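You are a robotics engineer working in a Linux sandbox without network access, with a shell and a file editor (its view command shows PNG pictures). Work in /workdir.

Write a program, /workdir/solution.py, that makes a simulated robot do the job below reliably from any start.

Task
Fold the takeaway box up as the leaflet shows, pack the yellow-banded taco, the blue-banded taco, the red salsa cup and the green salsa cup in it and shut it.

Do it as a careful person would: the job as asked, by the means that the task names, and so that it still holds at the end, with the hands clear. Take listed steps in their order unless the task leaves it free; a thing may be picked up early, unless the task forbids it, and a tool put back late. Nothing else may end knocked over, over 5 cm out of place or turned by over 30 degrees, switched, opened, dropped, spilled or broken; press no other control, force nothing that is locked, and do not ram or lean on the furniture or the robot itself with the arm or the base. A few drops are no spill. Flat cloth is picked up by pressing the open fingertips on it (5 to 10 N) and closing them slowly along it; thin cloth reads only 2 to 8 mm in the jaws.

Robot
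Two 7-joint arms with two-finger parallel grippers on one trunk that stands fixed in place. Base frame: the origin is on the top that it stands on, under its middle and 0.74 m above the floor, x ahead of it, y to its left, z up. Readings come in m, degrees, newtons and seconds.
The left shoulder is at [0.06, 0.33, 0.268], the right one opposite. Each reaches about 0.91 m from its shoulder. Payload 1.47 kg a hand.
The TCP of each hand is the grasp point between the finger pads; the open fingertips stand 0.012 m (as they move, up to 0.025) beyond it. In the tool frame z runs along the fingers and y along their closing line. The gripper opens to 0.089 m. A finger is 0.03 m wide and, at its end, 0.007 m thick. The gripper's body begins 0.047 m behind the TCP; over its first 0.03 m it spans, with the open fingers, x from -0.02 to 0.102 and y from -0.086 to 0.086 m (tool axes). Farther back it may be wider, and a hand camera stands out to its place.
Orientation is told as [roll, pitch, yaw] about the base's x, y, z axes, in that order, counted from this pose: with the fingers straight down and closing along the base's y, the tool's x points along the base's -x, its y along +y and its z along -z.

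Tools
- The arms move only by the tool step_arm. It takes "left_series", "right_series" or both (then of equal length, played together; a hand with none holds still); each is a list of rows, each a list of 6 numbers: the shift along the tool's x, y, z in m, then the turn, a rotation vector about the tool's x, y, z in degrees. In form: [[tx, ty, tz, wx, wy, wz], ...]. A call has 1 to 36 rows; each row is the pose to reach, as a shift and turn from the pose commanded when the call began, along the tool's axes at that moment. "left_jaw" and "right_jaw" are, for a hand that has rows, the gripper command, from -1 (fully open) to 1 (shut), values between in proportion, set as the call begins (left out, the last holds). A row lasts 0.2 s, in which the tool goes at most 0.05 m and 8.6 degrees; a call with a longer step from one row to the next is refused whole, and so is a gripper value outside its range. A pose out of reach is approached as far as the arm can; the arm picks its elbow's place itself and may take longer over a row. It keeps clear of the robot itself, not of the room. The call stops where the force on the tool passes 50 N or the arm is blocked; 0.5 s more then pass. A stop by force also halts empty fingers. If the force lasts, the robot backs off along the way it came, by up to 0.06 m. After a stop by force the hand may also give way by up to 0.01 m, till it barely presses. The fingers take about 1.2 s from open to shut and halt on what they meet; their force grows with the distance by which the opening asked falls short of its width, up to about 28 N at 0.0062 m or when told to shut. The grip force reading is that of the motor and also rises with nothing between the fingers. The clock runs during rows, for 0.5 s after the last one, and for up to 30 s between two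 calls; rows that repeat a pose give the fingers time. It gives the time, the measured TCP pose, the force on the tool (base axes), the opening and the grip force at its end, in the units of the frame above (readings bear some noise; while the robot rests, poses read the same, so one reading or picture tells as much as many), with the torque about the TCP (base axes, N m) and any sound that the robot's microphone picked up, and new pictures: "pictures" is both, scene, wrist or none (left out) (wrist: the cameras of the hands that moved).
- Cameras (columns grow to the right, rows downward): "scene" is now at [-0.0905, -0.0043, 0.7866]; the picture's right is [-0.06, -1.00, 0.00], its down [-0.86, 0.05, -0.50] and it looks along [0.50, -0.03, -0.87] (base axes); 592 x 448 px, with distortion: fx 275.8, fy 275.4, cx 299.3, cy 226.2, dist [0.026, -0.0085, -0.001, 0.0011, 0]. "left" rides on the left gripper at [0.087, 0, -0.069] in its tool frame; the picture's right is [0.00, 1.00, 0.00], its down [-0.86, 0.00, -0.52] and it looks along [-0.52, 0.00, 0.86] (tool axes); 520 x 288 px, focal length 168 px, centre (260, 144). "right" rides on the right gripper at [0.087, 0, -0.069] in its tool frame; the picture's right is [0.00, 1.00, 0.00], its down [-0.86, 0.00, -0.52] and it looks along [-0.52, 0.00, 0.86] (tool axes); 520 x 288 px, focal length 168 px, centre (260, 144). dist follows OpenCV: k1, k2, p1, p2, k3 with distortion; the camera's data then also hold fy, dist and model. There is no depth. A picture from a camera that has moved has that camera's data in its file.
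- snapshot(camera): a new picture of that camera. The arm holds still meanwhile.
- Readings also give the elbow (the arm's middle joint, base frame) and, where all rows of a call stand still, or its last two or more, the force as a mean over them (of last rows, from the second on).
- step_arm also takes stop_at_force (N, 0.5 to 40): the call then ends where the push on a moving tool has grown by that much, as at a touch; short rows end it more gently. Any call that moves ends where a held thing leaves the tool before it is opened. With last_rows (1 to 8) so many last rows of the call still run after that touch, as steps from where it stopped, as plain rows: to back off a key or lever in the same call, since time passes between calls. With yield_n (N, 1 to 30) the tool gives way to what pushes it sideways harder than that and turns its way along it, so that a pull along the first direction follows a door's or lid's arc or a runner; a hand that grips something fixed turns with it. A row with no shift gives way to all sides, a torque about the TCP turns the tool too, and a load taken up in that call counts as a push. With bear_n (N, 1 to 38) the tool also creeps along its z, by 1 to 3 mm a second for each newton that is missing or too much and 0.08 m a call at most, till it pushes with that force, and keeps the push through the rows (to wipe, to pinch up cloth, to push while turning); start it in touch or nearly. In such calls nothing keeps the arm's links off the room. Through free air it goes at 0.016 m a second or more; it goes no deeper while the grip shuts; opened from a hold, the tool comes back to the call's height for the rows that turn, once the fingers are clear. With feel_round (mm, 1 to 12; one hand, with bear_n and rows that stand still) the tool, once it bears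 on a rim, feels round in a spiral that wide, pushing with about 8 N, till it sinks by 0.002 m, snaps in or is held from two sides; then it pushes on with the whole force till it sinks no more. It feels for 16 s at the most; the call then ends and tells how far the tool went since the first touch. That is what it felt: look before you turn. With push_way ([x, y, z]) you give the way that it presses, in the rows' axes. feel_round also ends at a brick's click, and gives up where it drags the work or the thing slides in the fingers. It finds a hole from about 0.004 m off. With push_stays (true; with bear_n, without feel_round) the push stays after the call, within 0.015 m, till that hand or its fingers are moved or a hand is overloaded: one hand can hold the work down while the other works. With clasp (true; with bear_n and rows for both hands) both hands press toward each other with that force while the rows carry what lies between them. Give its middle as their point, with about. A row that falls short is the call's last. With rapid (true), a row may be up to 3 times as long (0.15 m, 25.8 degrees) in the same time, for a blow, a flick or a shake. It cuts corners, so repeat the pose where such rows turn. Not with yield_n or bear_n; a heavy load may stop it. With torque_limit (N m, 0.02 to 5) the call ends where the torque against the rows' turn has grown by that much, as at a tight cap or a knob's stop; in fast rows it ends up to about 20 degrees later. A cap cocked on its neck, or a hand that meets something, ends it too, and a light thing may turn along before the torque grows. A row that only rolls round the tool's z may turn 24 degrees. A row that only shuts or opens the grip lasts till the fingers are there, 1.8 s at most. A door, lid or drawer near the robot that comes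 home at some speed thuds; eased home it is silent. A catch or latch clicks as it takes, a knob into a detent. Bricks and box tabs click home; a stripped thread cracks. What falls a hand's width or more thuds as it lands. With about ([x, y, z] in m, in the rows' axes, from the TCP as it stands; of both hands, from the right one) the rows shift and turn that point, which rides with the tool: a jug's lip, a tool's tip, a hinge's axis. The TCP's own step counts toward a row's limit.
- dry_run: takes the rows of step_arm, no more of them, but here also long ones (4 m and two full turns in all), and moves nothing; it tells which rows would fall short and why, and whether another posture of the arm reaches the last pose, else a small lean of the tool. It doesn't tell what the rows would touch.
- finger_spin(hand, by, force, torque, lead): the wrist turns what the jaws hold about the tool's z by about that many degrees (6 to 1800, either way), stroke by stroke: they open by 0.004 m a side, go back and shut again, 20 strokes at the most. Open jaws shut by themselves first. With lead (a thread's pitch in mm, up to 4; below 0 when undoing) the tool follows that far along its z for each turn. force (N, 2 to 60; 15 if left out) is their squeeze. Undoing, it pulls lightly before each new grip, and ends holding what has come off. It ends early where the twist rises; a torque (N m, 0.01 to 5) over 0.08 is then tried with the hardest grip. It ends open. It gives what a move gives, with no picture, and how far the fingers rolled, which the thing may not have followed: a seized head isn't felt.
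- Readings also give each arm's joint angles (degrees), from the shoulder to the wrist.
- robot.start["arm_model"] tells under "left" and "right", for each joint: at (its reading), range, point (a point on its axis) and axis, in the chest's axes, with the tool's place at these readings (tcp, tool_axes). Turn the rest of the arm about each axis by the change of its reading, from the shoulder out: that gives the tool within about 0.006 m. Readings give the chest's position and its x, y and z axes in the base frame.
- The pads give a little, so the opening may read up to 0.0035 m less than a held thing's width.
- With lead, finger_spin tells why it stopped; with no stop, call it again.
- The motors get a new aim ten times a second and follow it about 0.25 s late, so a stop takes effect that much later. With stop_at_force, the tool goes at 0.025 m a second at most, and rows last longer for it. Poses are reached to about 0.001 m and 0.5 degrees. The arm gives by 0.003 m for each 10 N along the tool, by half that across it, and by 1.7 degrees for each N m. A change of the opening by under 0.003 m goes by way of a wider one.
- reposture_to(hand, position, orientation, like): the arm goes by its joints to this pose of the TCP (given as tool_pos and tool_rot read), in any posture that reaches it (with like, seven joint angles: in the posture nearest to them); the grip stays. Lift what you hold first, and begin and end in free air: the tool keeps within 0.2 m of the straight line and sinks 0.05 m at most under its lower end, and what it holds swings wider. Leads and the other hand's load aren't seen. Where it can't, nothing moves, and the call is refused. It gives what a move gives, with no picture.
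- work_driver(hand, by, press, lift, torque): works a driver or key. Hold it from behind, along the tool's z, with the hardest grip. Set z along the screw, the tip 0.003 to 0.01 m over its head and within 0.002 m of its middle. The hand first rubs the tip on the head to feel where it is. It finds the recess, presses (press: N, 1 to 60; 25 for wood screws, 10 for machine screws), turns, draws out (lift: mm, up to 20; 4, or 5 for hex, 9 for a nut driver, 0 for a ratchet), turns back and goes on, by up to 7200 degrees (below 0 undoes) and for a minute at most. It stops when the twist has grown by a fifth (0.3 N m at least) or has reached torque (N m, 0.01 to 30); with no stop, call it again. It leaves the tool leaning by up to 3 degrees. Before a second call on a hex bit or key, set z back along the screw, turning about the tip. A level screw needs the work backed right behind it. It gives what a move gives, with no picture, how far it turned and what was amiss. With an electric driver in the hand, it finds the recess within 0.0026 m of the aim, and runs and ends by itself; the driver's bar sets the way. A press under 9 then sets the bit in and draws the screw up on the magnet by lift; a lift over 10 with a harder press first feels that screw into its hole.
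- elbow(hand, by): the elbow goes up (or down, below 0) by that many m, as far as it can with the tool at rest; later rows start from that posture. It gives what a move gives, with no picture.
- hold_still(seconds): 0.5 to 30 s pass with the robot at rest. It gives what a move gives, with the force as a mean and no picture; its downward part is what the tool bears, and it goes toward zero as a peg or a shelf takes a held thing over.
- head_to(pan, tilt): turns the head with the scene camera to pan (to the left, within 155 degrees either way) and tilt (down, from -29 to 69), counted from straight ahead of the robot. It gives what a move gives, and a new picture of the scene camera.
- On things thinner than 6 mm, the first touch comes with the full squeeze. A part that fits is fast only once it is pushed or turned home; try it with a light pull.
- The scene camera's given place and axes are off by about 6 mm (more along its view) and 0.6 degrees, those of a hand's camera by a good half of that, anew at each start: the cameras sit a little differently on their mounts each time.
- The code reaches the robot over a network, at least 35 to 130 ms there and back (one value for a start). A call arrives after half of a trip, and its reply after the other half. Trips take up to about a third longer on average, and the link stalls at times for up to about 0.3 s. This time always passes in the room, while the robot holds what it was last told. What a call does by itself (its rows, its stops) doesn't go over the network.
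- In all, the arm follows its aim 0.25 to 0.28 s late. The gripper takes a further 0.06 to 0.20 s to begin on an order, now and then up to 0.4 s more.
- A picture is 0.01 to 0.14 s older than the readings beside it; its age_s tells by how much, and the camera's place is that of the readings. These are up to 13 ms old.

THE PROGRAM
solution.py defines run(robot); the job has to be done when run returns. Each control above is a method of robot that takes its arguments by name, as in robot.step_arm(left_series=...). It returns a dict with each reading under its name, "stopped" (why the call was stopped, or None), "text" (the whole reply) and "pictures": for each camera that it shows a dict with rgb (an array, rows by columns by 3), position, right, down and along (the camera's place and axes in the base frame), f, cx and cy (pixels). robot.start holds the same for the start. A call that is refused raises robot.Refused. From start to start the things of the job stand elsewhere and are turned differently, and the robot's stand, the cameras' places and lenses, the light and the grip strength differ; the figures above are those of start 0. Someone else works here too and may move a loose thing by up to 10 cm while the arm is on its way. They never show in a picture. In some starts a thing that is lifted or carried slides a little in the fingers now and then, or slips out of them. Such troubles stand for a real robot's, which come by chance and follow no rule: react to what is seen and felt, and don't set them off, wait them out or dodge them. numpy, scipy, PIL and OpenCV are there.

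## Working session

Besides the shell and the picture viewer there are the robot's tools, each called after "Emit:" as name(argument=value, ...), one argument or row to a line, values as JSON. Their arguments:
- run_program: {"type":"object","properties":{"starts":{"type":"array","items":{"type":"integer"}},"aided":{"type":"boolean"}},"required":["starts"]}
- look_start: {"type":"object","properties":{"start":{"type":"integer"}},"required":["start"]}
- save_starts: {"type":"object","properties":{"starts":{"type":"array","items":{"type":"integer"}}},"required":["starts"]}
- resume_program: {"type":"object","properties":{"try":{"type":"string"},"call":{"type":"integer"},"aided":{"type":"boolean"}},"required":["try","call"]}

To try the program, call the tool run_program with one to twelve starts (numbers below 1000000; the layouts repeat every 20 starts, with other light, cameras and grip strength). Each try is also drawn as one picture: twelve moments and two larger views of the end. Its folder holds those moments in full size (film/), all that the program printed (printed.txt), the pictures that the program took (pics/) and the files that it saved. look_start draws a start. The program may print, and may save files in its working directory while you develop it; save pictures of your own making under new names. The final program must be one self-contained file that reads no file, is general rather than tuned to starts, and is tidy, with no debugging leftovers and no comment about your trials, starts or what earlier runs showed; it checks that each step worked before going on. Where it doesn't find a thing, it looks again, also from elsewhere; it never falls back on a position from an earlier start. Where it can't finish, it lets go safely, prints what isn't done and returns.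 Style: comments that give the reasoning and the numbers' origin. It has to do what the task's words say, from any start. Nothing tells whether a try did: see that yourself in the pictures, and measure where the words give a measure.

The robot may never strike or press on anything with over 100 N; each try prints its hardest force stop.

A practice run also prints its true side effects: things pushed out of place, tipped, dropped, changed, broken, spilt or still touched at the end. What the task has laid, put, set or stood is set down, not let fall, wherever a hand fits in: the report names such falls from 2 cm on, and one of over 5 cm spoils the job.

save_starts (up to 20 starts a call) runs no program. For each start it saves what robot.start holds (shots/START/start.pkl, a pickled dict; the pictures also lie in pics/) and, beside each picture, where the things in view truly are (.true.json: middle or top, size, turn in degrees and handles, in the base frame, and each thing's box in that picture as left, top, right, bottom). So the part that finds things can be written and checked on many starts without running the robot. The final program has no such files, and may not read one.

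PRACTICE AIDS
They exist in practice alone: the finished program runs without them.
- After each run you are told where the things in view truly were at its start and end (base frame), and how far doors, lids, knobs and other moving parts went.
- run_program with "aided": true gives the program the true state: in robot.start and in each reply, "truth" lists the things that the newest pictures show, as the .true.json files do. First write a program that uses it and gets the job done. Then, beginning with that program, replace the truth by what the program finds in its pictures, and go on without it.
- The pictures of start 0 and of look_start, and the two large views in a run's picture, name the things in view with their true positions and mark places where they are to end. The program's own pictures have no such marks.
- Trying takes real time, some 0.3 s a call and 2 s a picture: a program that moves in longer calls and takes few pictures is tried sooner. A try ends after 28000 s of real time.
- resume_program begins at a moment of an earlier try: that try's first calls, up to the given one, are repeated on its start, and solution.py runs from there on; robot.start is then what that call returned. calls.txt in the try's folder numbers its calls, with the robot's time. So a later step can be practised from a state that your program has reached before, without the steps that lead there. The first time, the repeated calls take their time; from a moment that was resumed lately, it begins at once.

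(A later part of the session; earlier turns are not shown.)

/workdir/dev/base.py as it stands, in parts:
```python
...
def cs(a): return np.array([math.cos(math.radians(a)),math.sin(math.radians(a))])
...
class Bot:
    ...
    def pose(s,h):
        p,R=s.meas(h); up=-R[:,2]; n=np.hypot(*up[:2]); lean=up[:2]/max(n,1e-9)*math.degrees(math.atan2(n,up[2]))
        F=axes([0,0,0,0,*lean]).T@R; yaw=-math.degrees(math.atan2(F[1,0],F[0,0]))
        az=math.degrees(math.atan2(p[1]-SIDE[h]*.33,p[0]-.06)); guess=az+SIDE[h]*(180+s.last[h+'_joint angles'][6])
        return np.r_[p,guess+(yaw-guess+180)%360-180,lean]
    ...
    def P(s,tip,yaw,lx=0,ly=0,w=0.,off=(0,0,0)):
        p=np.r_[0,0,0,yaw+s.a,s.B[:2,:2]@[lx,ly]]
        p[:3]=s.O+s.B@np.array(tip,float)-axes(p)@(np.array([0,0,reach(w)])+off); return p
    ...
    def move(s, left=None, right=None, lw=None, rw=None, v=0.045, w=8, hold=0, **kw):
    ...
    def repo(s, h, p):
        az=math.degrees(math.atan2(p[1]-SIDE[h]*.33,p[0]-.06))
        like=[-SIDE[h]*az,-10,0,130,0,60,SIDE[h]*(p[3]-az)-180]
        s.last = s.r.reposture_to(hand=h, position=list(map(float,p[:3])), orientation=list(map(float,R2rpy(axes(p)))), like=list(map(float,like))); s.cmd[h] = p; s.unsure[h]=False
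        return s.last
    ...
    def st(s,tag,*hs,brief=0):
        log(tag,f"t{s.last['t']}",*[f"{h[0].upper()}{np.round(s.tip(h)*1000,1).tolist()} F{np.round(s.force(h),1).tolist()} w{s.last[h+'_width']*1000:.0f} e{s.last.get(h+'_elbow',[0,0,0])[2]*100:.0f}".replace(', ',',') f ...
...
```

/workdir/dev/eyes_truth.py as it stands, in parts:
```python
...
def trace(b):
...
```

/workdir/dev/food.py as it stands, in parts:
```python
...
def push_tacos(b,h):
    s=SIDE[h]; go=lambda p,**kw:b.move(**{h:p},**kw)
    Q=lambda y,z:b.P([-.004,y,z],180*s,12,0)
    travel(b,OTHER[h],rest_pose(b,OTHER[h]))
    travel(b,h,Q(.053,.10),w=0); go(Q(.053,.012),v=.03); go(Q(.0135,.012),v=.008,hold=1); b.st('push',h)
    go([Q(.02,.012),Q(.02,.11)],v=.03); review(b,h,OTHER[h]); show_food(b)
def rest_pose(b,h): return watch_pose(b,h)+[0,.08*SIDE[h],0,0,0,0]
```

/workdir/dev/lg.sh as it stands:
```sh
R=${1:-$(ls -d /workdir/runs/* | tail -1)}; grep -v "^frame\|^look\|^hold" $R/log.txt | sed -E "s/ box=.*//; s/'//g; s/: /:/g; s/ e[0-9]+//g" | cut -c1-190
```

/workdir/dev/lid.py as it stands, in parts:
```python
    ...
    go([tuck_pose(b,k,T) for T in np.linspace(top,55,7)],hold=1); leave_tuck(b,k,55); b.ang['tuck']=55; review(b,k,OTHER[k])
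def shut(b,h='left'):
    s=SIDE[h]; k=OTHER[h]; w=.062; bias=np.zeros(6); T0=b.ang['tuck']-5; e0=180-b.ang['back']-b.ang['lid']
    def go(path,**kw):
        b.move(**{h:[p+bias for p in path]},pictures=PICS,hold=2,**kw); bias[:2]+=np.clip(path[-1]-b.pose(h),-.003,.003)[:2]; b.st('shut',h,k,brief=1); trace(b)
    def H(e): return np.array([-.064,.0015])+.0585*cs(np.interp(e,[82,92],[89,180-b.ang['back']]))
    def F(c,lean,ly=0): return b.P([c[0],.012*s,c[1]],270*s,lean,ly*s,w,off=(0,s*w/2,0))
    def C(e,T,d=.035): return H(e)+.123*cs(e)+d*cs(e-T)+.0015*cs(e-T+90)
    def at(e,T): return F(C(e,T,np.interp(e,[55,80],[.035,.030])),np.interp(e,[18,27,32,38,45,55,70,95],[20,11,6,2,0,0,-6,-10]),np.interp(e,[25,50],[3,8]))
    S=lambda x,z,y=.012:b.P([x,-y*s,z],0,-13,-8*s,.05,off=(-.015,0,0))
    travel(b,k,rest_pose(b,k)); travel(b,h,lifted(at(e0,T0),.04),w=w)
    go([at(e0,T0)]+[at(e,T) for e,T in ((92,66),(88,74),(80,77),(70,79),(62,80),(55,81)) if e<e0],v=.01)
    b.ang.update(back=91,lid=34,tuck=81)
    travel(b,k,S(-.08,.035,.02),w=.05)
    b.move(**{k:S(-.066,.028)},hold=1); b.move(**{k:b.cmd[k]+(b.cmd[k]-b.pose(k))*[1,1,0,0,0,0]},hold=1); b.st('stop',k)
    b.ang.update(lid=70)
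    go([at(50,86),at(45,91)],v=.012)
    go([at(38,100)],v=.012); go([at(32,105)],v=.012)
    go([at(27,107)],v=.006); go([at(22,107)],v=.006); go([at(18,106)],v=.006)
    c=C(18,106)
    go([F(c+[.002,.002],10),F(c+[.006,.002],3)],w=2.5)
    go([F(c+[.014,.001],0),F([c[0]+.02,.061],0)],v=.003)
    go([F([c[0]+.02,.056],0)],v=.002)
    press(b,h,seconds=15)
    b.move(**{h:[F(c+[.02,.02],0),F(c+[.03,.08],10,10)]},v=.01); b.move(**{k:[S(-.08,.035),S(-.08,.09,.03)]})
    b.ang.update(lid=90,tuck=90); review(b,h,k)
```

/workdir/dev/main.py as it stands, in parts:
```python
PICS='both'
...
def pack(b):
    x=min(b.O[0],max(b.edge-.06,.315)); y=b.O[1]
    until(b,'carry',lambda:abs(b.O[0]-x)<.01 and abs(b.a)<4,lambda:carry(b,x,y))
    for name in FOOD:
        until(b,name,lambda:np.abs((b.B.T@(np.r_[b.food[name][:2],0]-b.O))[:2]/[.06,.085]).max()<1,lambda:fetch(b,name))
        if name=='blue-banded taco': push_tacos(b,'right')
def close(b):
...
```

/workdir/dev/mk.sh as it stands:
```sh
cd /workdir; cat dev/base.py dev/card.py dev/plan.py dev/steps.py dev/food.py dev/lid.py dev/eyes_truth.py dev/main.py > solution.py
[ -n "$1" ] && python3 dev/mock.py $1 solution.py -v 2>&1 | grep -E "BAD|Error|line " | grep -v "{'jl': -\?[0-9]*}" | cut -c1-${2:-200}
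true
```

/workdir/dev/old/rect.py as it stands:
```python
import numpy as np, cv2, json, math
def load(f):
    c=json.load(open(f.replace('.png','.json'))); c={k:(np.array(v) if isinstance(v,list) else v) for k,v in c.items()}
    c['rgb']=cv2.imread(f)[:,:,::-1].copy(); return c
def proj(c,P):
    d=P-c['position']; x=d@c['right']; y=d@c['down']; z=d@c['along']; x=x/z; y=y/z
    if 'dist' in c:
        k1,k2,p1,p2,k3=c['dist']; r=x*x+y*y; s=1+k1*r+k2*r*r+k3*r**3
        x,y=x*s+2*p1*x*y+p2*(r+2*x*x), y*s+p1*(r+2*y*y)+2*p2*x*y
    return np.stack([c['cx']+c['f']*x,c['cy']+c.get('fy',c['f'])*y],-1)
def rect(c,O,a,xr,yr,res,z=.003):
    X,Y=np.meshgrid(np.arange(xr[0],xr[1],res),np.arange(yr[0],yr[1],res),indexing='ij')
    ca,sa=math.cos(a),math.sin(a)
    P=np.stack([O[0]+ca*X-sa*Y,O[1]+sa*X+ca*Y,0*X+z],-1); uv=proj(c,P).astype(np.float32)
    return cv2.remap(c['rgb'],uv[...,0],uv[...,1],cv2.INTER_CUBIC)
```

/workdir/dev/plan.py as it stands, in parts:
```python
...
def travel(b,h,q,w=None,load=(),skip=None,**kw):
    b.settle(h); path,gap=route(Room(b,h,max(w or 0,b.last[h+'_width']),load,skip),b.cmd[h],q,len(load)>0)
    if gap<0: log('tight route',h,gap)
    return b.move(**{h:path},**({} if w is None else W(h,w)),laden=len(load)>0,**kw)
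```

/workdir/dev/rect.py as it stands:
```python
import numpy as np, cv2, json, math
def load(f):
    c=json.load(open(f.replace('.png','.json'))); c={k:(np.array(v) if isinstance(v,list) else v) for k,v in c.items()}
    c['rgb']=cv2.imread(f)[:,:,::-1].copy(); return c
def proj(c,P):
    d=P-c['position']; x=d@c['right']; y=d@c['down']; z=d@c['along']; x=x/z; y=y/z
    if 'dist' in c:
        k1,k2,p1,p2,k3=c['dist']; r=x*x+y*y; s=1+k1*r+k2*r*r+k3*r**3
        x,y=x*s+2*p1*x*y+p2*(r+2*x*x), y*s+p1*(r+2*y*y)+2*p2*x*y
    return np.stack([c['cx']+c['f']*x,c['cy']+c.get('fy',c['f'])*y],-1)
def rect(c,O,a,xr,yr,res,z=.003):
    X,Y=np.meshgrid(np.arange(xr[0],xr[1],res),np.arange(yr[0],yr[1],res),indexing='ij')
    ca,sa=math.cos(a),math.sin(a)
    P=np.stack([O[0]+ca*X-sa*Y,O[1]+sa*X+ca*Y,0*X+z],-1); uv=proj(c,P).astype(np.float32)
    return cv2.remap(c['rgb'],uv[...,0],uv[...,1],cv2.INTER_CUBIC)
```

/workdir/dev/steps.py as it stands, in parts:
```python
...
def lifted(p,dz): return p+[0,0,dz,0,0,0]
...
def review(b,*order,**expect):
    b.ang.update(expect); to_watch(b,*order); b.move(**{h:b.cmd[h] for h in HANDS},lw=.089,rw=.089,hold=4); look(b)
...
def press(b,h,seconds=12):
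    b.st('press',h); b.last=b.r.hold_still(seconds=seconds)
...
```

Emit:
resume_program(
  try="067_start17",
  call=373,
  aided=true,
)

```text
start 17: the program ran to its end; ended at 919 s after 33 calls; force stops 2, the hardest at 50 N; side effects: none; picture: runs/068_start17/film.png
truly, at the start (base frame, m): takeaway box middle [0.251, 0.046, 0.002], turned 106.0 degrees; yellow-banded taco middle [0.274, -0.207, 0.014], turned -153.0 degrees; takeaway box inside top [0.247, 0.044, 0.003], turned 106.0 degrees; blue-banded taco middle [0.325, -0.338, 0.014], turned -36.0 degrees; red salsa cup middle [0.304, 0.354, 0.015], turned 84.0 degrees; green salsa cup middle [0.215, 0.402, 0.015], turned 51.0 degrees; takeaway box left front ear middle [0.374, -0.047, 0.002], turned to -0.0 degrees (shut 90.0, open 0.0); takeaway box left inner wall middle [0.305, -0.138, 0.002], turned to 0.0 degrees (shut 90.0, open 0.0); takeaway box right front ear middle [0.305, 0.19, 0.002], turned to -0.0 degrees (shut 90.0, open 0.0); takeaway box left wall top middle [0.296, -0.108, 0.002], turned to 0.0 degrees (shut 90.0, open 0.0); takeaway box left outer wall middle [0.287, -0.077, 0.002], turned to 0.0 degrees (shut 90.0, open 0.0); takeaway box front wall middle [0.34, 0.072, 0.002], turned to 0.0 degrees (shut 90.0, open 0.0); takeaway box left back ear middle [0.198, -0.099, 0.002], turned to 0.0 degrees (shut 90.0, open 0.0); takeaway box right wall top middle [0.206, 0.199, 0.002], turned to 0.0 degrees (shut 90.0, open 0.0); takeaway box right inner wall middle [0.198, 0.23, 0.002], turned to 0.0 degrees (shut 90.0, open 0.0); takeaway box right outer wall middle [0.215, 0.168, 0.002], turned to 0.0 degrees (shut 90.0, open 0.0)
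truly, at the end (base frame, m): takeaway box middle [0.334, 0.079, 0.002], turned 90.0 degrees; yellow-banded taco middle [0.335, 0.018, 0.017], turned 178.0 degrees; blue-banded taco middle [0.337, 0.058, 0.017], turned -2.0 degrees; red salsa cup middle [0.296, 0.123, 0.018], turned 81.0 degrees; green salsa cup middle [0.368, 0.097, 0.023], turned 69.0 degrees; takeaway box left lid wing middle [0.336, -0.006, 0.078], turned to 93.4 degrees (shut 90.0, open 0.0); takeaway box right lid wing middle [0.337, 0.165, 0.078], turned to 92.5 degrees (shut 90.0, open 0.0); takeaway box left wall top middle [0.334, -0.016, 0.06], turned to 85.5 degrees (shut 90.0, open 0.0); takeaway box right wall top middle [0.334, 0.175, 0.06], turned to 88.2 degrees (shut 90.0, open 0.0); takeaway box tuck flap middle [0.4, 0.079, 0.123], turned to 47.3 degrees (shut 90.0, open 0.0); takeaway box left outer wall middle [0.334, -0.019, 0.031], turned to 89.5 degrees (shut 90.0, open 0.0); takeaway box right outer wall middle [0.334, 0.178, 0.031], turned to 89.5 degrees (shut 90.0, open 0.0); takeaway box lid middle [0.323, 0.079, 0.094], turned to 54.7 degrees (shut 90.0, open 0.0); takeaway box front wall middle [0.397, 0.079, 0.03], turned to 91.3 degrees (shut 90.0, open 0.0); takeaway box back wall middle [0.271, 0.08, 0.031], turned to 91.3 degrees (shut 90.0, open 0.0)
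truly, parts that move: takeaway box left front ear turns from 90 (shut) to 0 (open) degrees: -0 at the start, -60.1 to 149.7 on the way, 89.6 at the end; takeaway box left inner wall turns from 90 (shut) to 0 (open) degrees: 0 at the start, 0 to 108.8 on the way, 93.8 at the end; takeaway box right front ear turns from 90 (shut) to 0 (open) degrees: -0 at the start, -60.1 to 151.9 on the way, 89.6 at the end; takeaway box left wall top turns from 90 (shut) to 0 (open) degrees: 0 at the start, 0 to 98 on the way, 85.5 at the end; takeaway box left outer wall turns from 90 (shut) to 0 (open) degrees: 0 at the start, 0 to 90.4 on the way, 89.5 at the end; takeaway box front wall turns from 90 (shut) to 0 (open) degrees: 0 at the start, 0 to 155.2 on the way, 91.3 at the end; takeaway box left back ear turns from 90 (shut) to 0 (open) degrees: 0 at the start, -20.6 to 142.2 on the way, 89.5 at the end; takeaway box right wall top turns from 90 (shut) to 0 (open) degrees: 0 at the start, 0 to 97.9 on the way, 88.2 at the end
gave up shut
```

```bash
cd /workdir; sh dev/lg.sh
```

```text
restore /workdir/runs/067_start17/looks.pkl 5.5877
{front:91, back:85, lid:-2, tuck:48, outer+:90, top+:88, inner+:91, fear+:90, bear+:90, wing+:93, outer-:90, top-:86, inner-:94, fear-:90, bear-:90, wing-:96}
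   !! [stopped in row 3 (right hand):the force on the tool passed its limit at 50 N (the readings are from after the stop); the commanded pose is now the measured one]
   !! [stopped in row 6 (right hand):the force on the tool passed its limit at 50 N (the readings are from after the stop); the commanded pose is now the measured one]
push t837.5 R[-0.7,32.7,31.4] F[1.3,-0.3,1.3] w0 
{front:91, back:85, lid:1, tuck:48, outer+:90, top+:88, inner+:91, fear+:90, bear+:90, wing+:93, outer-:90, top-:86, inner-:94, fear-:90, bear-:90, wing-:96}
[(yel, [3.0, -60.0, 17.0], 178.0, 0), (blu, [5.0, -21.0, 17.0], -2.0, 0), (red, [-37.0, 44.0, 18.0], 81.0, 0), (gre, [36.0, 18.0, 23.0], 69.0, 77)]
==== shut 0
shut t860.6 L[9.2,12.3,147.2] F[1.0,-1.3,2.3] w62 R[60.4,-229.6,179.3] F[-0.1,-0.1,-0.2] w88 
      box[0, 0, 2] crease[19, 154] edge[66, 132] T74 l39 f91 b91
stop t871.3 R[-80.9,-11.3,24.2] F[-0.1,-0.0,-0.3] w50 
shut t873.1 L[19.3,11.8,123.9] F[2.5,0.1,2.8] w63 R[-81.1,-11.4,24.2] F[-0.8,-0.1,-0.0] w50 
      box[-1, -1, 2] crease[33, 137] edge[72, 104] T80 l50 f91 b91
shut t874.5 L[21.4,12.2,108.1] F[3.7,1.7,3.1] w63 R[-81.6,-11.3,24.3] F[-2.3,-0.5,0.8] w50 
      box[-2, -1, 2] crease[41, 125] edge[68, 81] T90 l57 f91 b91
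shut t875.7 L[23.4,12.5,96.6] F[4.9,0.8,2.8] w63 R[-82.0,-11.3,24.3] F[-3.1,-0.7,0.8] w50 
      box[-3, -1, 2] crease[46, 115] edge[65, 67] T95 l62 f91 b91
shut t877.1 L[24.8,12.7,89.6] F[6.2,0.6,2.7] w63 R[-82.3,-11.4,24.3] F[-4.2,-0.9,0.6] w50 
      box[-3, -1, 2] crease[50, 106] edge[63, 56] T96 l67 f91 b91
shut t878.5 L[27.5,12.1,82.7] F[7.1,2.7,3.7] w64 R[-82.8,-11.7,24.2] F[-5.4,-1.1,1.4] w50 
      box[-4, -1, 2] crease[52, 97] edge[65, 47] T93 l71 f91 b91
shut t879.8 L[29.6,12.1,77.6] F[8.9,3.2,4.7] w64 R[-83.2,-11.7,24.2] F[-6.0,-1.3,1.7] w50 
      box[-4, -1, 2] crease[54, 90] edge[66, 40] T90 l75 f91 b91
shut t882.4 L[28.9,11.6,69.8] F[5.5,2.6,5.2] w64 R[-83.5,-11.5,24.2] F[-6.8,-1.1,1.3] w50 
      box[-4, -1, 2] crease[56, 81] edge[72, 32] T82 l79 f91 b91
   !! [stopped in row 5 (left hand):the held thing left the tool; the commanded pose is now the measured one]
shut t885.5 L[41.4,10.8,63.4] F[-3.1,0.3,5.3] w63 R[-80.6,-11.3,24.8] F[0.2,-0.0,-0.0] w50 
      box[4, -2, 2] crease[66, 64] edge[100, 25] T52 l86 f91 b91
shut t887.3 L[45.2,11.1,62.1] F[-3.9,0.6,13.9] w64 R[-80.6,-11.3,24.9] F[0.2,0.2,-0.1] w50 
      box[8, -2, 2] crease[70, 63] edge[109, 29] T43 l87 f91 b91
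press t887.3 L[45.2,11.1,62.1] F[-3.9,0.6,13.9] w64 BW=91 FW=91 IW-=94 OW-=90 WT-=86 L=87 IW+=91 LW+=92 OW+=90 WT+=88 TF=43
{front:91, back:91, lid:55, tuck:47, outer+:90, top+:88, inner+:91, fear+:90, bear+:90, wing+:92, outer-:90, top-:86, inner-:94, fear-:90, bear-:90, wing-:93}
GIVE UP shut
```

```bash
cd /workdir; python3 - <<'E'
s=open('dev/main.py').read()
s=s.replace("if name=='blue-banded taco': push_tacos(b,'right')","if name=='blue-banded taco' and (b.B.T@(np.r_[b.food[name][:2],0]-b.O))[1]>-.008: push_tacos(b,'right')")
open('dev/main.py','w').write(s)
s=open('dev/lid.py').read()
s=s[:s.index('def shut')]+'''def shut(b,h='left'):
    s=SIDE[h]; k=OTHER[h]; w=.062; bias=np.zeros(6); T0=b.ang['tuck']; e0=180-b.ang['back']-b.ang['lid']
    def go(path,**kw):
        b.move(**{h:[p+bias for p in path]},pictures=PICS,hold=2,**kw); bias[:2]+=np.clip(path[-1]-b.pose(h),-.003,.003)[:2]; b.st('shut',h,k,brief=1); trace(b)
    def H(e): return np.array([-.064,.0015])+.0585*cs(np.interp(e,[82,92],[89,180-b.ang['back']]))
    def F(c,lean,ly=0): return b.P([c[0],.012*s,c[1]],270*s,lean,ly*s,w,off=(0,s*w/2,0))
    def C(e,T,d=.035): return H(e)+.123*cs(e)+d*cs(e-T)+.0015*cs(e-T+90)
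    def at(e,T): return F(C(e,T,np.interp(e,[55,80],[.035,.030])),np.interp(e,[18,27,32,38,45,55,70,95],[20,11,6,2,0,0,-6,-10]),np.interp(e,[25,50],[3,8]))
    S=lambda x,z,y=.012:b.P([x,-y*s,z],0,-13,-8*s,.05,off=(-.015,0,0))
    travel(b,k,rest_pose(b,k)); travel(b,h,lifted(at(e0,T0-5),.04),w=w)
    go([at(e0,T0-5),at(e0-5,T0+3)],v=.01)
    for e,T in ((80,8),(70,12),(62,16),(55,22)): go([at(e,T0+T)],v=.01)
    b.ang.update(back=91,lid=34,tuck=75)
    travel(b,k,S(-.08,.035,.02),w=.05)
    b.move(**{k:S(-.066,.028)},hold=1); b.move(**{k:b.cmd[k]+(b.cmd[k]-b.pose(k))*[1,1,0,0,0,0]},hold=1); b.st('stop',k)
    b.ang.update(lid=70); b.O=b.O+b.B@[-.0025,0,0]
    go([at(50,86),at(45,97)],v=.012)
    go([at(38,108)],v=.012); go([at(32,114)],v=.012)
    go([at(27,116)],v=.006); go([at(22,115)],v=.006); go([at(18,111)],v=.006)
    c=C(18,106)
    go([F(c+[.002,.002],10),F(c+[.006,.002],3)],w=2.5)
    go([F(c+[.014,.001],0),F([c[0]+.02,.061],0)],v=.003)
    go([F([c[0]+.02,.056],0)],v=.002)
    press(b,h,seconds=15)
    b.move(**{h:[F(c+[.02,.02],0),F(c+[.03,.08],10,10)]},v=.01); b.move(**{k:[S(-.08,.035),S(-.08,.09,.03)]})
    b.ang.update(lid=90,tuck=90); review(b,h,k)
'''
open('dev/lid.py','w').write(s)
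E
sh dev/mk.sh
```

```text
(no output)
```

Emit:
resume_program(
  try="067_start17",
  call=373,
  aided=true,
)

```text
start 17: the program ran to its end; ended at 900 s after 27 calls; force stops 0; side effects: none; picture: runs/069_start17/film.png
truly, at the start (base frame, m): takeaway box middle [0.251, 0.046, 0.002], turned 106.0 degrees; yellow-banded taco middle [0.274, -0.207, 0.014], turned -153.0 degrees; takeaway box inside top [0.247, 0.044, 0.003], turned 106.0 degrees; blue-banded taco middle [0.325, -0.338, 0.014], turned -36.0 degrees; red salsa cup middle [0.304, 0.354, 0.015], turned 84.0 degrees; green salsa cup middle [0.215, 0.402, 0.015], turned 51.0 degrees; takeaway box left front ear middle [0.374, -0.047, 0.002], turned to -0.0 degrees (shut 90.0, open 0.0); takeaway box left inner wall middle [0.305, -0.138, 0.002], turned to 0.0 degrees (shut 90.0, open 0.0); takeaway box right front ear middle [0.305, 0.19, 0.002], turned to -0.0 degrees (shut 90.0, open 0.0); takeaway box left wall top middle [0.296, -0.108, 0.002], turned to 0.0 degrees (shut 90.0, open 0.0); takeaway box left outer wall middle [0.287, -0.077, 0.002], turned to 0.0 degrees (shut 90.0, open 0.0); takeaway box front wall middle [0.34, 0.072, 0.002], turned to 0.0 degrees (shut 90.0, open 0.0); takeaway box left back ear middle [0.198, -0.099, 0.002], turned to 0.0 degrees (shut 90.0, open 0.0); takeaway box right wall top middle [0.206, 0.199, 0.002], turned to 0.0 degrees (shut 90.0, open 0.0); takeaway box right inner wall middle [0.198, 0.23, 0.002], turned to 0.0 degrees (shut 90.0, open 0.0); takeaway box right outer wall middle [0.215, 0.168, 0.002], turned to 0.0 degrees (shut 90.0, open 0.0)
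truly, at the end (base frame, m): takeaway box right wall top middle [0.336, 0.176, 0.06], turned to 88.2 degrees (shut 90.0, open 0.0); takeaway box left wall top middle [0.331, -0.014, 0.06], turned to 85.5 degrees (shut 90.0, open 0.0); takeaway box right lid wing middle [0.336, 0.167, 0.036], turned to 92.5 degrees (shut 90.0, open 0.0); takeaway box right outer wall middle [0.336, 0.18, 0.031], turned to 89.5 degrees (shut 90.0, open 0.0); takeaway box left lid wing middle [0.332, -0.004, 0.036], turned to 95.7 degrees (shut 90.0, open 0.0); takeaway box left outer wall middle [0.331, -0.017, 0.031], turned to 89.5 degrees (shut 90.0, open 0.0); takeaway box right inner wall middle [0.336, 0.172, 0.031], turned to 91.1 degrees (shut 90.0, open 0.0); takeaway box left inner wall middle [0.331, -0.01, 0.032], turned to 93.8 degrees (shut 90.0, open 0.0); takeaway box lid middle [0.333, 0.081, 0.057], turned to 90.8 degrees (shut 90.0, open 0.0); takeaway box front wall middle [0.398, 0.079, 0.03], turned to 89.0 degrees (shut 90.0, open 0.0); takeaway box back wall middle [0.27, 0.083, 0.031], turned to 91.3 degrees (shut 90.0, open 0.0)
truly, parts that move: takeaway box left front ear turns from 90 (shut) to 0 (open) degrees: -0 at the start, -0 to -0 on the way, -0 at the end; takeaway box left inner wall turns from 90 (shut) to 0 (open) degrees: 0 at the start, 0 to 93.8 on the way, 93.8 at the end; takeaway box right front ear turns from 90 (shut) to 0 (open) degrees: -0 at the start, -0 to -0 on the way, -0 at the end; takeaway box left wall top turns from 90 (shut) to 0 (open) degrees: 0 at the start, 0 to 85.5 on the way, 85.5 at the end; takeaway box left outer wall turns from 90 (shut) to 0 (open) degrees: 0 at the start, 0 to 89.5 on the way, 89.5 at the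 end; takeaway box front wall turns from 90 (shut) to 0 (open) degrees: 0 at the start, 0 to 91.2 on the way, 89 at the end; takeaway box left back ear turns from 90 (shut) to 0 (open) degrees: 0 at the start, 0 to 0 on the way, 0 at the end; takeaway box right wall top turns from 90 (shut) to 0 (open) degrees: 0 at the start, 0 to 88.2 on the way, 88.2 at the end
```

```bash
cd /workdir; sh dev/lg.sh | cut -c1-130
```

```text
restore /workdir/runs/068_start17/looks.pkl 0.9
{front:91, back:85, lid:-2, tuck:48, outer+:90, top+:88, inner+:91, fear+:90, bear+:90, wing+:93, outer-:90, top-:86, inner-:94, f
==== shut 0
shut t834.5 L[-80.7,11.1,198.5] F[-0.3,-0.0,0.3] w62 R[62.6,-229.6,178.7] F[-0.2,-0.2,0.0] w88 
      box[0, 0, 2] crease[-66, 184] edge[-25, 215] T52 l5 b86
shut t836.3 L[-45.1,12.3,190.8] F[-0.5,-0.0,0.9] w62 R[62.8,-229.2,178.9] F[-0.2,-0.1,-0.4] w88 
      box[0, 0, 2] crease[-38, 182] edge[10, 200] T58 l10 f91 b91
shut t837.9 L[-20.7,11.3,180.1] F[-0.2,0.1,1.4] w62 R[62.9,-229.3,178.9] F[0.1,0.1,0.2] w88 
      box[0, -1, 2] crease[-21, 177] edge[30, 182] T66 l18 f91 b91
shut t839.5 L[-2.3,11.6,168.2] F[-0.8,-0.1,1.8] w62 R[62.9,-229.3,178.9] F[0.1,-0.4,0.2] w88 
      box[0, -1, 2] crease[-5, 170] edge[46, 165] T69 l26 f91 b91
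shut t841.1 L[10.5,13.0,153.3] F[0.1,-0.6,2.0] w62 R[62.9,-229.3,178.9] F[-0.3,0.3,0.1] w88 
      box[0, 0, 2] crease[8, 162] edge[57, 145] T75 l33 f91 b91
stop t853.2 R[-81.4,-12.3,23.4] F[0.9,-1.0,0.1] w50 
shut t854.9 L[16.8,11.0,121.7] F[2.2,-0.0,2.9] w62 R[-79.0,-12.3,23.4] F[-0.2,0.1,-0.0] w50 
      box[1, -2, 2] crease[26, 148] edge[58, 108] T97 l43 f91 b91
shut t856.3 L[16.6,11.6,106.3] F[2.7,-0.5,3.1] w63 R[-79.4,-12.2,23.5] F[-1.6,0.2,0.2] w50 
      box[1, -1, 2] crease[35, 138] edge[54, 90] T107 l50 f91 b91
shut t857.5 L[17.7,11.9,95.7] F[3.5,-0.3,2.8] w63 R[-79.4,-12.3,23.6] F[-2.2,-0.0,0.6] w50 
      box[1, -1, 2] crease[42, 127] edge[51, 76] T113 l56 f91 b91
shut t858.9 L[19.5,12.5,88.4] F[3.4,0.1,2.2] w63 R[-79.5,-12.3,23.6] F[-2.7,0.0,0.4] w50 
      box[0, -1, 2] crease[47, 120] edge[50, 69] T114 l60 f91 b91
shut t860.3 L[20.4,12.6,80.7] F[3.3,0.6,1.9] w63 R[-79.5,-12.3,23.6] F[-2.8,-0.3,0.8] w50 
      box[0, -1, 2] crease[50, 113] edge[51, 62] T115 l63 f91 b91
shut t861.7 L[23.9,11.7,75.1] F[1.1,-0.7,1.8] w63 R[-79.1,-12.2,23.6] F[-2.3,0.0,0.3] w50 
      box[1, -2, 2] crease[53, 109] edge[53, 58] T112 l65 f91 b91
shut t864.3 L[31.6,11.9,68.5] F[0.3,2.4,5.5] w63 R[-78.8,-12.3,23.5] F[-0.1,0.0,0.1] w50 
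      box[1, -2, 2] crease[62, 79] edge[62, 28] T99 l80 f90 b91
shut t866.5 L[45.4,11.7,61.7] F[-1.6,-0.3,2.8] w62 R[-78.8,-12.3,23.5] F[-0.0,-0.1,0.1] w50 
      box[9, -1, 2] crease[71, 61] edge[69, 10] T92 l88 f89 b91
shut t868.1 L[45.7,11.8,58.5] F[-1.3,0.4,5.7] w63 R[-78.8,-12.3,23.5] F[0.3,0.2,0.2] w50 
      box[9, -1, 2] crease[71, 55] edge[69, 4] T89 l91 f89 b91
press t868.1 L[45.7,11.8,58.5] F[-1.3,0.4,5.7] w63 BW=91 FW=89 LW-=96 WT-=86 L=91 IW+=91 LW+=92 OW+=90 WT+=88 TF=89
{front:89, back:91, lid:91, tuck:90, outer+:90, top+:88, inner+:91, fear+:90, bear+:90, wing+:92, outer-:90, top-:86, inner-:94, f
DONE
```

```bash
cd /workdir; python3 - <<'E'
s=open('dev/lid.py').read()
s=s.replace("[18,27,32,38,45,55,70,95],[20,11,6,2,0,0,-6,-10]","[18,22,27,32,38,45,55,70,95],[16,12,8,4.5,2,0,0,-6,-10]")
s=s.replace("go([F(c+[.002,.002],10),F(c+[.006,.002],3)],w=2.5)","go([F(c+[.001,.002],9),F(c+[.006,.002],3)],w=2.5)")
open('dev/lid.py','w').write(s)
E
sh dev/mk.sh; python3 - <<'E'
import sys; sys.path.insert(0,'/workdir/dev')
from rect import *
import glob
fs=sorted(glob.glob('/workdir/runs/067_start8/pics/*.png'))[:15]; print([f.split('/')[-1] for f in fs])
o=[]
for f in fs[3:12]:
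    if 'scene' in f: continue
    c=load(f); im=rect(c,(0,0),0,(.3,.46),(-.4,.4),.001,z=0).copy()
    for x in (.39,.40,.41): im[int(round((x-.3)*1000)),::4]=(255,0,0)
    o.append(im[::-1,::-1])
cv2.imwrite('/tmp/a.png',np.vstack(o)[:,:,::-1])
E
```

```text
['000_left.png', '000_right.png', '000_scene.png', '006_scene.png', '007_left.png', '007_right.png', '007_scene.png', '009_left.png', '009_right.png', '009_scene.png', '014_left.png', '014_right.png', '014_scene.png', '051_left.png', '051_right.png']
```

Emit:
resume_program(
  try="067_start8",
  call=373,
  aided=true,
)

```text
start 8: the program ran to its end; ended at 931 s after 29 calls; force stops 5, the hardest at 60 N; side effects: none; picture: runs/070_start8/film.png
truly, at the start (base frame, m): takeaway box middle [0.259, 0.098, 0.002], turned 115.0 degrees; yellow-banded taco middle [0.043, -0.164, 0.014], turned 147.0 degrees; takeaway box inside top [0.255, 0.097, 0.003], turned 115.0 degrees; blue-banded taco middle [0.303, -0.311, 0.014], turned -159.0 degrees; red salsa cup middle [0.329, 0.368, 0.015], turned 52.0 degrees; takeaway box left front ear middle [0.394, 0.025, 0.002], turned to -0.0 degrees (shut 90.0, open 0.0); takeaway box left inner wall middle [0.339, -0.075, 0.002], turned to 0.0 degrees (shut 90.0, open 0.0); takeaway box left wall top middle [0.326, -0.047, 0.002], turned to 0.0 degrees (shut 90.0, open 0.0); takeaway box left outer wall middle [0.312, -0.017, 0.002], turned to 0.0 degrees (shut 90.0, open 0.0); takeaway box front wall middle [0.343, 0.137, 0.002], turned to 0.0 degrees (shut 90.0, open 0.0); takeaway box left back ear middle [0.227, -0.052, 0.002], turned to 0.0 degrees (shut 90.0, open 0.0); takeaway box right front ear middle [0.29, 0.249,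 0.002], turned to -0.0 degrees (shut 90.0, open 0.0); takeaway box back wall middle [0.174, 0.059, 0.002], turned to -0.0 degrees (shut 90.0, open 0.0); takeaway box left lid wing middle [0.135, -0.078, 0.002], turned to 0.0 degrees (shut 90.0, open 0.0); takeaway box right inner wall middle [0.178, 0.272, 0.002], turned to 0.0 degrees (shut 90.0, open 0.0); takeaway box right wall top middle [0.191, 0.243, 0.002], turned to 0.0 degrees (shut 90.0, open 0.0)
truly, at the end (base frame, m): takeaway box middle [0.154, -0.153, 0.002], turned 67.0 degrees; yellow-banded taco middle [0.03, -0.134, 0.014], turned 143.0 degrees; takeaway box inside top [0.15, -0.151, 0.003], turned 67.0 degrees; blue-banded taco middle [0.329, -0.023, 0.014], turned 175.0 degrees; red salsa cup middle [0.329, 0.368, 0.015], turned 52.0 degrees; takeaway box right inner wall middle [0.224, 0.012, 0.033], turned to 0.8 degrees (shut 90.0, open 0.0); takeaway box right front ear middle [0.227, -0.072, 0.029], turned to 74.5 degrees (shut 90.0, open 0.0); takeaway box right wall top middle [0.216, -0.007, 0.008], turned to 46.0 degrees (shut 90.0, open 0.0); takeaway box right lid wing middle [0.128, -0.023, 0.123], turned to -0.5 degrees (shut 90.0, open 0.0); takeaway box right outer wall middle [0.204, -0.035, 0.004], turned to 4.1 degrees (shut 90.0, open 0.0); takeaway box front wall middle [0.212, -0.178, 0.03], turned to 91.2 degrees (shut 90.0, open 0.0); takeaway box right back ear middle [0.158, -0.047, 0.031], turned to 82.5 degrees (shut 90.0, open 0.0); takeaway box left wall top middle [0.117, -0.24, 0.059], turned to 91.5 degrees (shut 90.0, open 0.0); takeaway box left inner wall middle [0.118, -0.237, 0.031], turned to 87.8 degrees (shut 90.0, open 0.0); takeaway box left outer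 wall middle [0.115, -0.243, 0.031], turned to 89.5 degrees (shut 90.0, open 0.0); takeaway box tuck flap middle [0.077, -0.12, 0.209], turned to -0.1 degrees (shut 90.0, open 0.0)
truly, parts that move: takeaway box left front ear turns from 90 (shut) to 0 (open) degrees: -0 at the start, -57.2 to 147.4 on the way, 89.5 at the end; takeaway box left inner wall turns from 90 (shut) to 0 (open) degrees: 0 at the start, 0 to 105.1 on the way, 87.8 at the end; takeaway box left wall top turns from 90 (shut) to 0 (open) degrees: 0 at the start, 0 to 99.2 on the way, 91.5 at the end; takeaway box left outer wall turns from 90 (shut) to 0 (open) degrees: 0 at the start, 0 to 90.4 on the way, 89.5 at the end; takeaway box front wall turns from 90 (shut) to 0 (open) degrees: 0 at the start, 0 to 154.3 on the way, 91.2 at the end; takeaway box left back ear turns from 90 (shut) to 0 (open) degrees: 0 at the start, -25.2 to 149.4 on the way, 89.5 at the end; takeaway box right front ear turns from 90 (shut) to 0 (open) degrees: -0 at the start, -57.2 to 147.4 on the way, 74.5 at the end; takeaway box back wall turns from 90 (shut) to 0 (open) degrees: -0 at the start, -0 to 146.6 on the way, 85.7 at the end
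gave up carry
```

```bash
cd /workdir; sh dev/lg.sh | cut -c1-130 | sed 's/ R\[.*//' | tail -26
```

```text
restore /workdir/runs/067_start8/looks.pkl 14.2566
{front:88, back:86, lid:1, tuck:55, outer+:12, top+:46, inner+:1, fear+:75, bear+:82, wing+:98, outer-:90, top-:92, inner-:88, fea
==== carry 0
   !! [stopped in row 3 (right hand):the force on the tool passed its limit at 50 N (the readings are from after the stop); the co
pinch t880.4
moved t882.8
{front:88, back:86, lid:1, tuck:55, outer+:12, top+:46, inner+:1, fear+:75, bear+:82, outer-:90, top-:92, inner-:88, fear-:90, bea
==== carry 1
pinch t900.6
moved t903.0
{front:91, back:86, lid:1, outer+:4, top+:46, inner+:1, fear+:74, bear+:82, outer-:90, top-:92, inner-:88, fear-:90, bear-:90}
==== carry 2
   !! ["right hand out of reach, approached as far as the arm can:row 1 (row 1:the arm would meet the robots body; short by 0.01 m
   !! ["right hand out of reach, approached as far as the arm can:row 1 (row 1:the arm would meet the robots body; short by 0.04 m
pinch t921.6
   !! ["right hand out of reach, approached as far as the arm can:row 1 (row 1:the arm would meet the robots body; short by 0.013 
moved t922.4
{front:91, back:86, lid:1, outer+:4, top+:46, inner+:1, fear+:74, bear+:82, outer-:90, top-:92, inner-:88, fear-:90, bear-:90}
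GIVE UP carry
```

View /tmp/a.png

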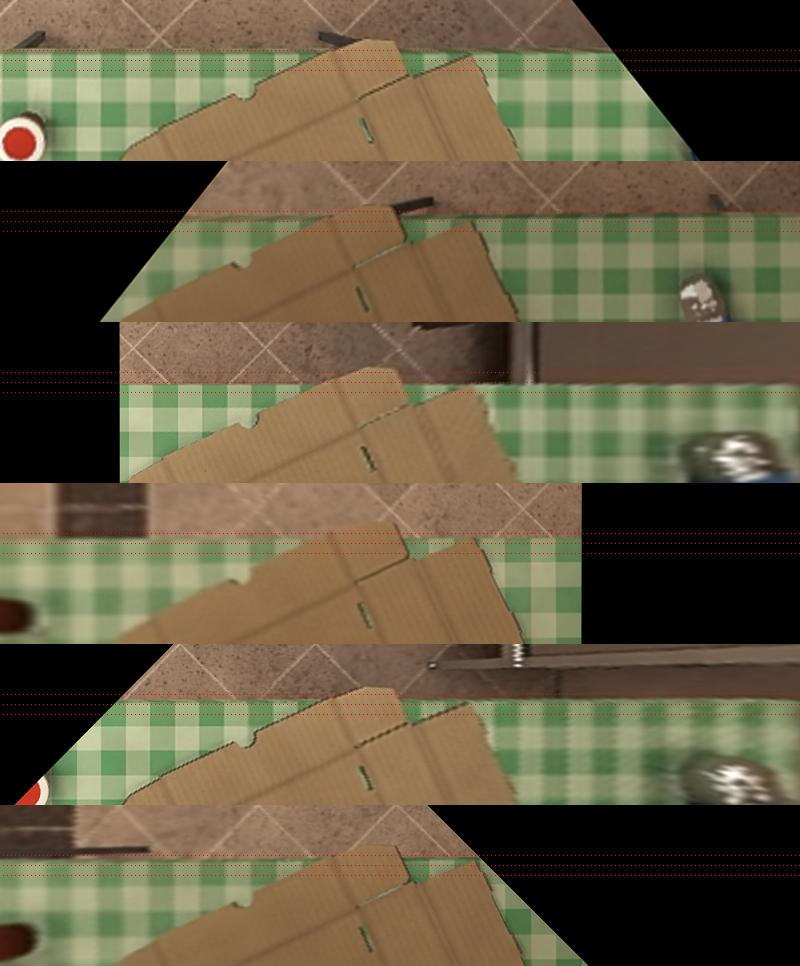

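```bash
cd /workdir; cat > dev/data.py <<'E'
import pickle,glob,json,os,numpy as np,cv2
def looks(run):
    """looks of a run with their pictures"""
    d=run if '/' in run else (f'/workdir/data/{run}' if os.path.exists(f'/workdir/data/{run}') else f'/workdir/runs/{run}')
    L=pickle.load(open(d+'/looks.pkl','rb')); J=[(f,json.load(open(f))) for f in sorted(glob.glob(d+'/pics/*.json')) if 'true' not in f]
    out=[]
    for l in L:
        if 'png' in l:
            for c in l['pics']: l['pics'][c]['rgb']=cv2.imdecode(l['png'][c],1)[:,:,::-1].copy()
            out.append(l); continue
        ok=True; num=None
        for c in ('left','right','scene'):
            if c not in l['pics']: continue
            p=l['pics'][c]
            m=[f for f,j in J if c in os.path.basename(f) and np.abs(np.array(j['position'])-p['position']).max()<6e-5 and abs(j.get('age_s',0)-p.get('age_s',0))<1e-3 and (num is None or os.path.basename(f)[:3]==num)]
            if not m: ok=False; break
            num=num or os.path.basename(m[0])[:3]
            p['rgb']=cv2.imread(m[0].replace('.json','.png'))[:,:,::-1].copy(); p['file']=m[0]
        if ok: out.append(l)
    return out
def sheet(ims,out,cols,scale=1):
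    ims=[cv2.resize(i,None,fx=scale,fy=scale,interpolation=cv2.INTER_AREA if scale<1 else cv2.INTER_CUBIC) for i in ims]
    h=max(i.shape[0] for i in ims); w=max(i.shape[1] for i in ims); S=np.zeros((h*((len(ims)+cols-1)//cols),w*cols,3),np.uint8)
    for k,i in enumerate(ims): S[k//cols*h:k//cols*h+i.shape[0],k%cols*w:k%cols*w+i.shape[1]]=i if i.ndim==3 else i[...,None]
    cv2.imwrite(out,S[:,:,::-1])
E
python3 - <<'E'
import sys; sys.path.insert(0,'/workdir/dev')
from data import *
for r in ('067_start0','067_start8','067_start17','067_start6','064_start9','063_start9','062_start9'):
    L=looks(r); print(r,len(L),len(pickle.load(open(f'/workdir/data/{r}/looks.pkl','rb'))))
L=looks('067_start0'); print([(i,l['kind'][:4],round(l['t'])) for i,l in enumerate(L)]); print(L[0]['pics']['left'].keys(),L[0]['pics']['scene'].keys())
sheet([L[i]['pics'][c]['rgb'] for i in (2,4,7,8,10,12) for c in ('left','right')],'/tmp/a.png',3,1)
E
```

```text
067_start0 30 30
067_start8 28 28
067_start17 28 28
067_start6 8 8
064_start9 17 28
063_start9 2 13
062_start9 3 13
[(0, 'surv', 18), (1, 'surv', 22), (2, 'box', 29), (3, 'box', 98), (4, 'box', 117), (5, 'box', 154), (6, 'box', 187), (7, 'box', 220), (8, 'box', 270), (9, 'box', 288), (10, 'box', 347), (11, 'box', 402), (12, 'box', 476), (13, 'box', 535), (14, 'box', 554), (15, 'yell', 561), (16, 'box', 592), (17, 'blue', 596), (18, 'box', 626), (19, 'box', 640), (20, 'red ', 645), (21, 'box', 700), (22, 'red ', 704), (23, 'box', 731), (24, 'gree', 736), (25, 'box', 767), (26, 'box', 811), (27, 'box', 857), (28, 'box', 892), (29, 'box', 962)]
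dict_keys(['position', 'right', 'down', 'along', 'f', 'cx', 'cy', 'age_s', 'rgb', 'file']) dict_keys(['position', 'right', 'down', 'along', 'f', 'cx', 'cy', 'fy', 'dist', 'model', 'age_s', 'rgb', 'file'])
```

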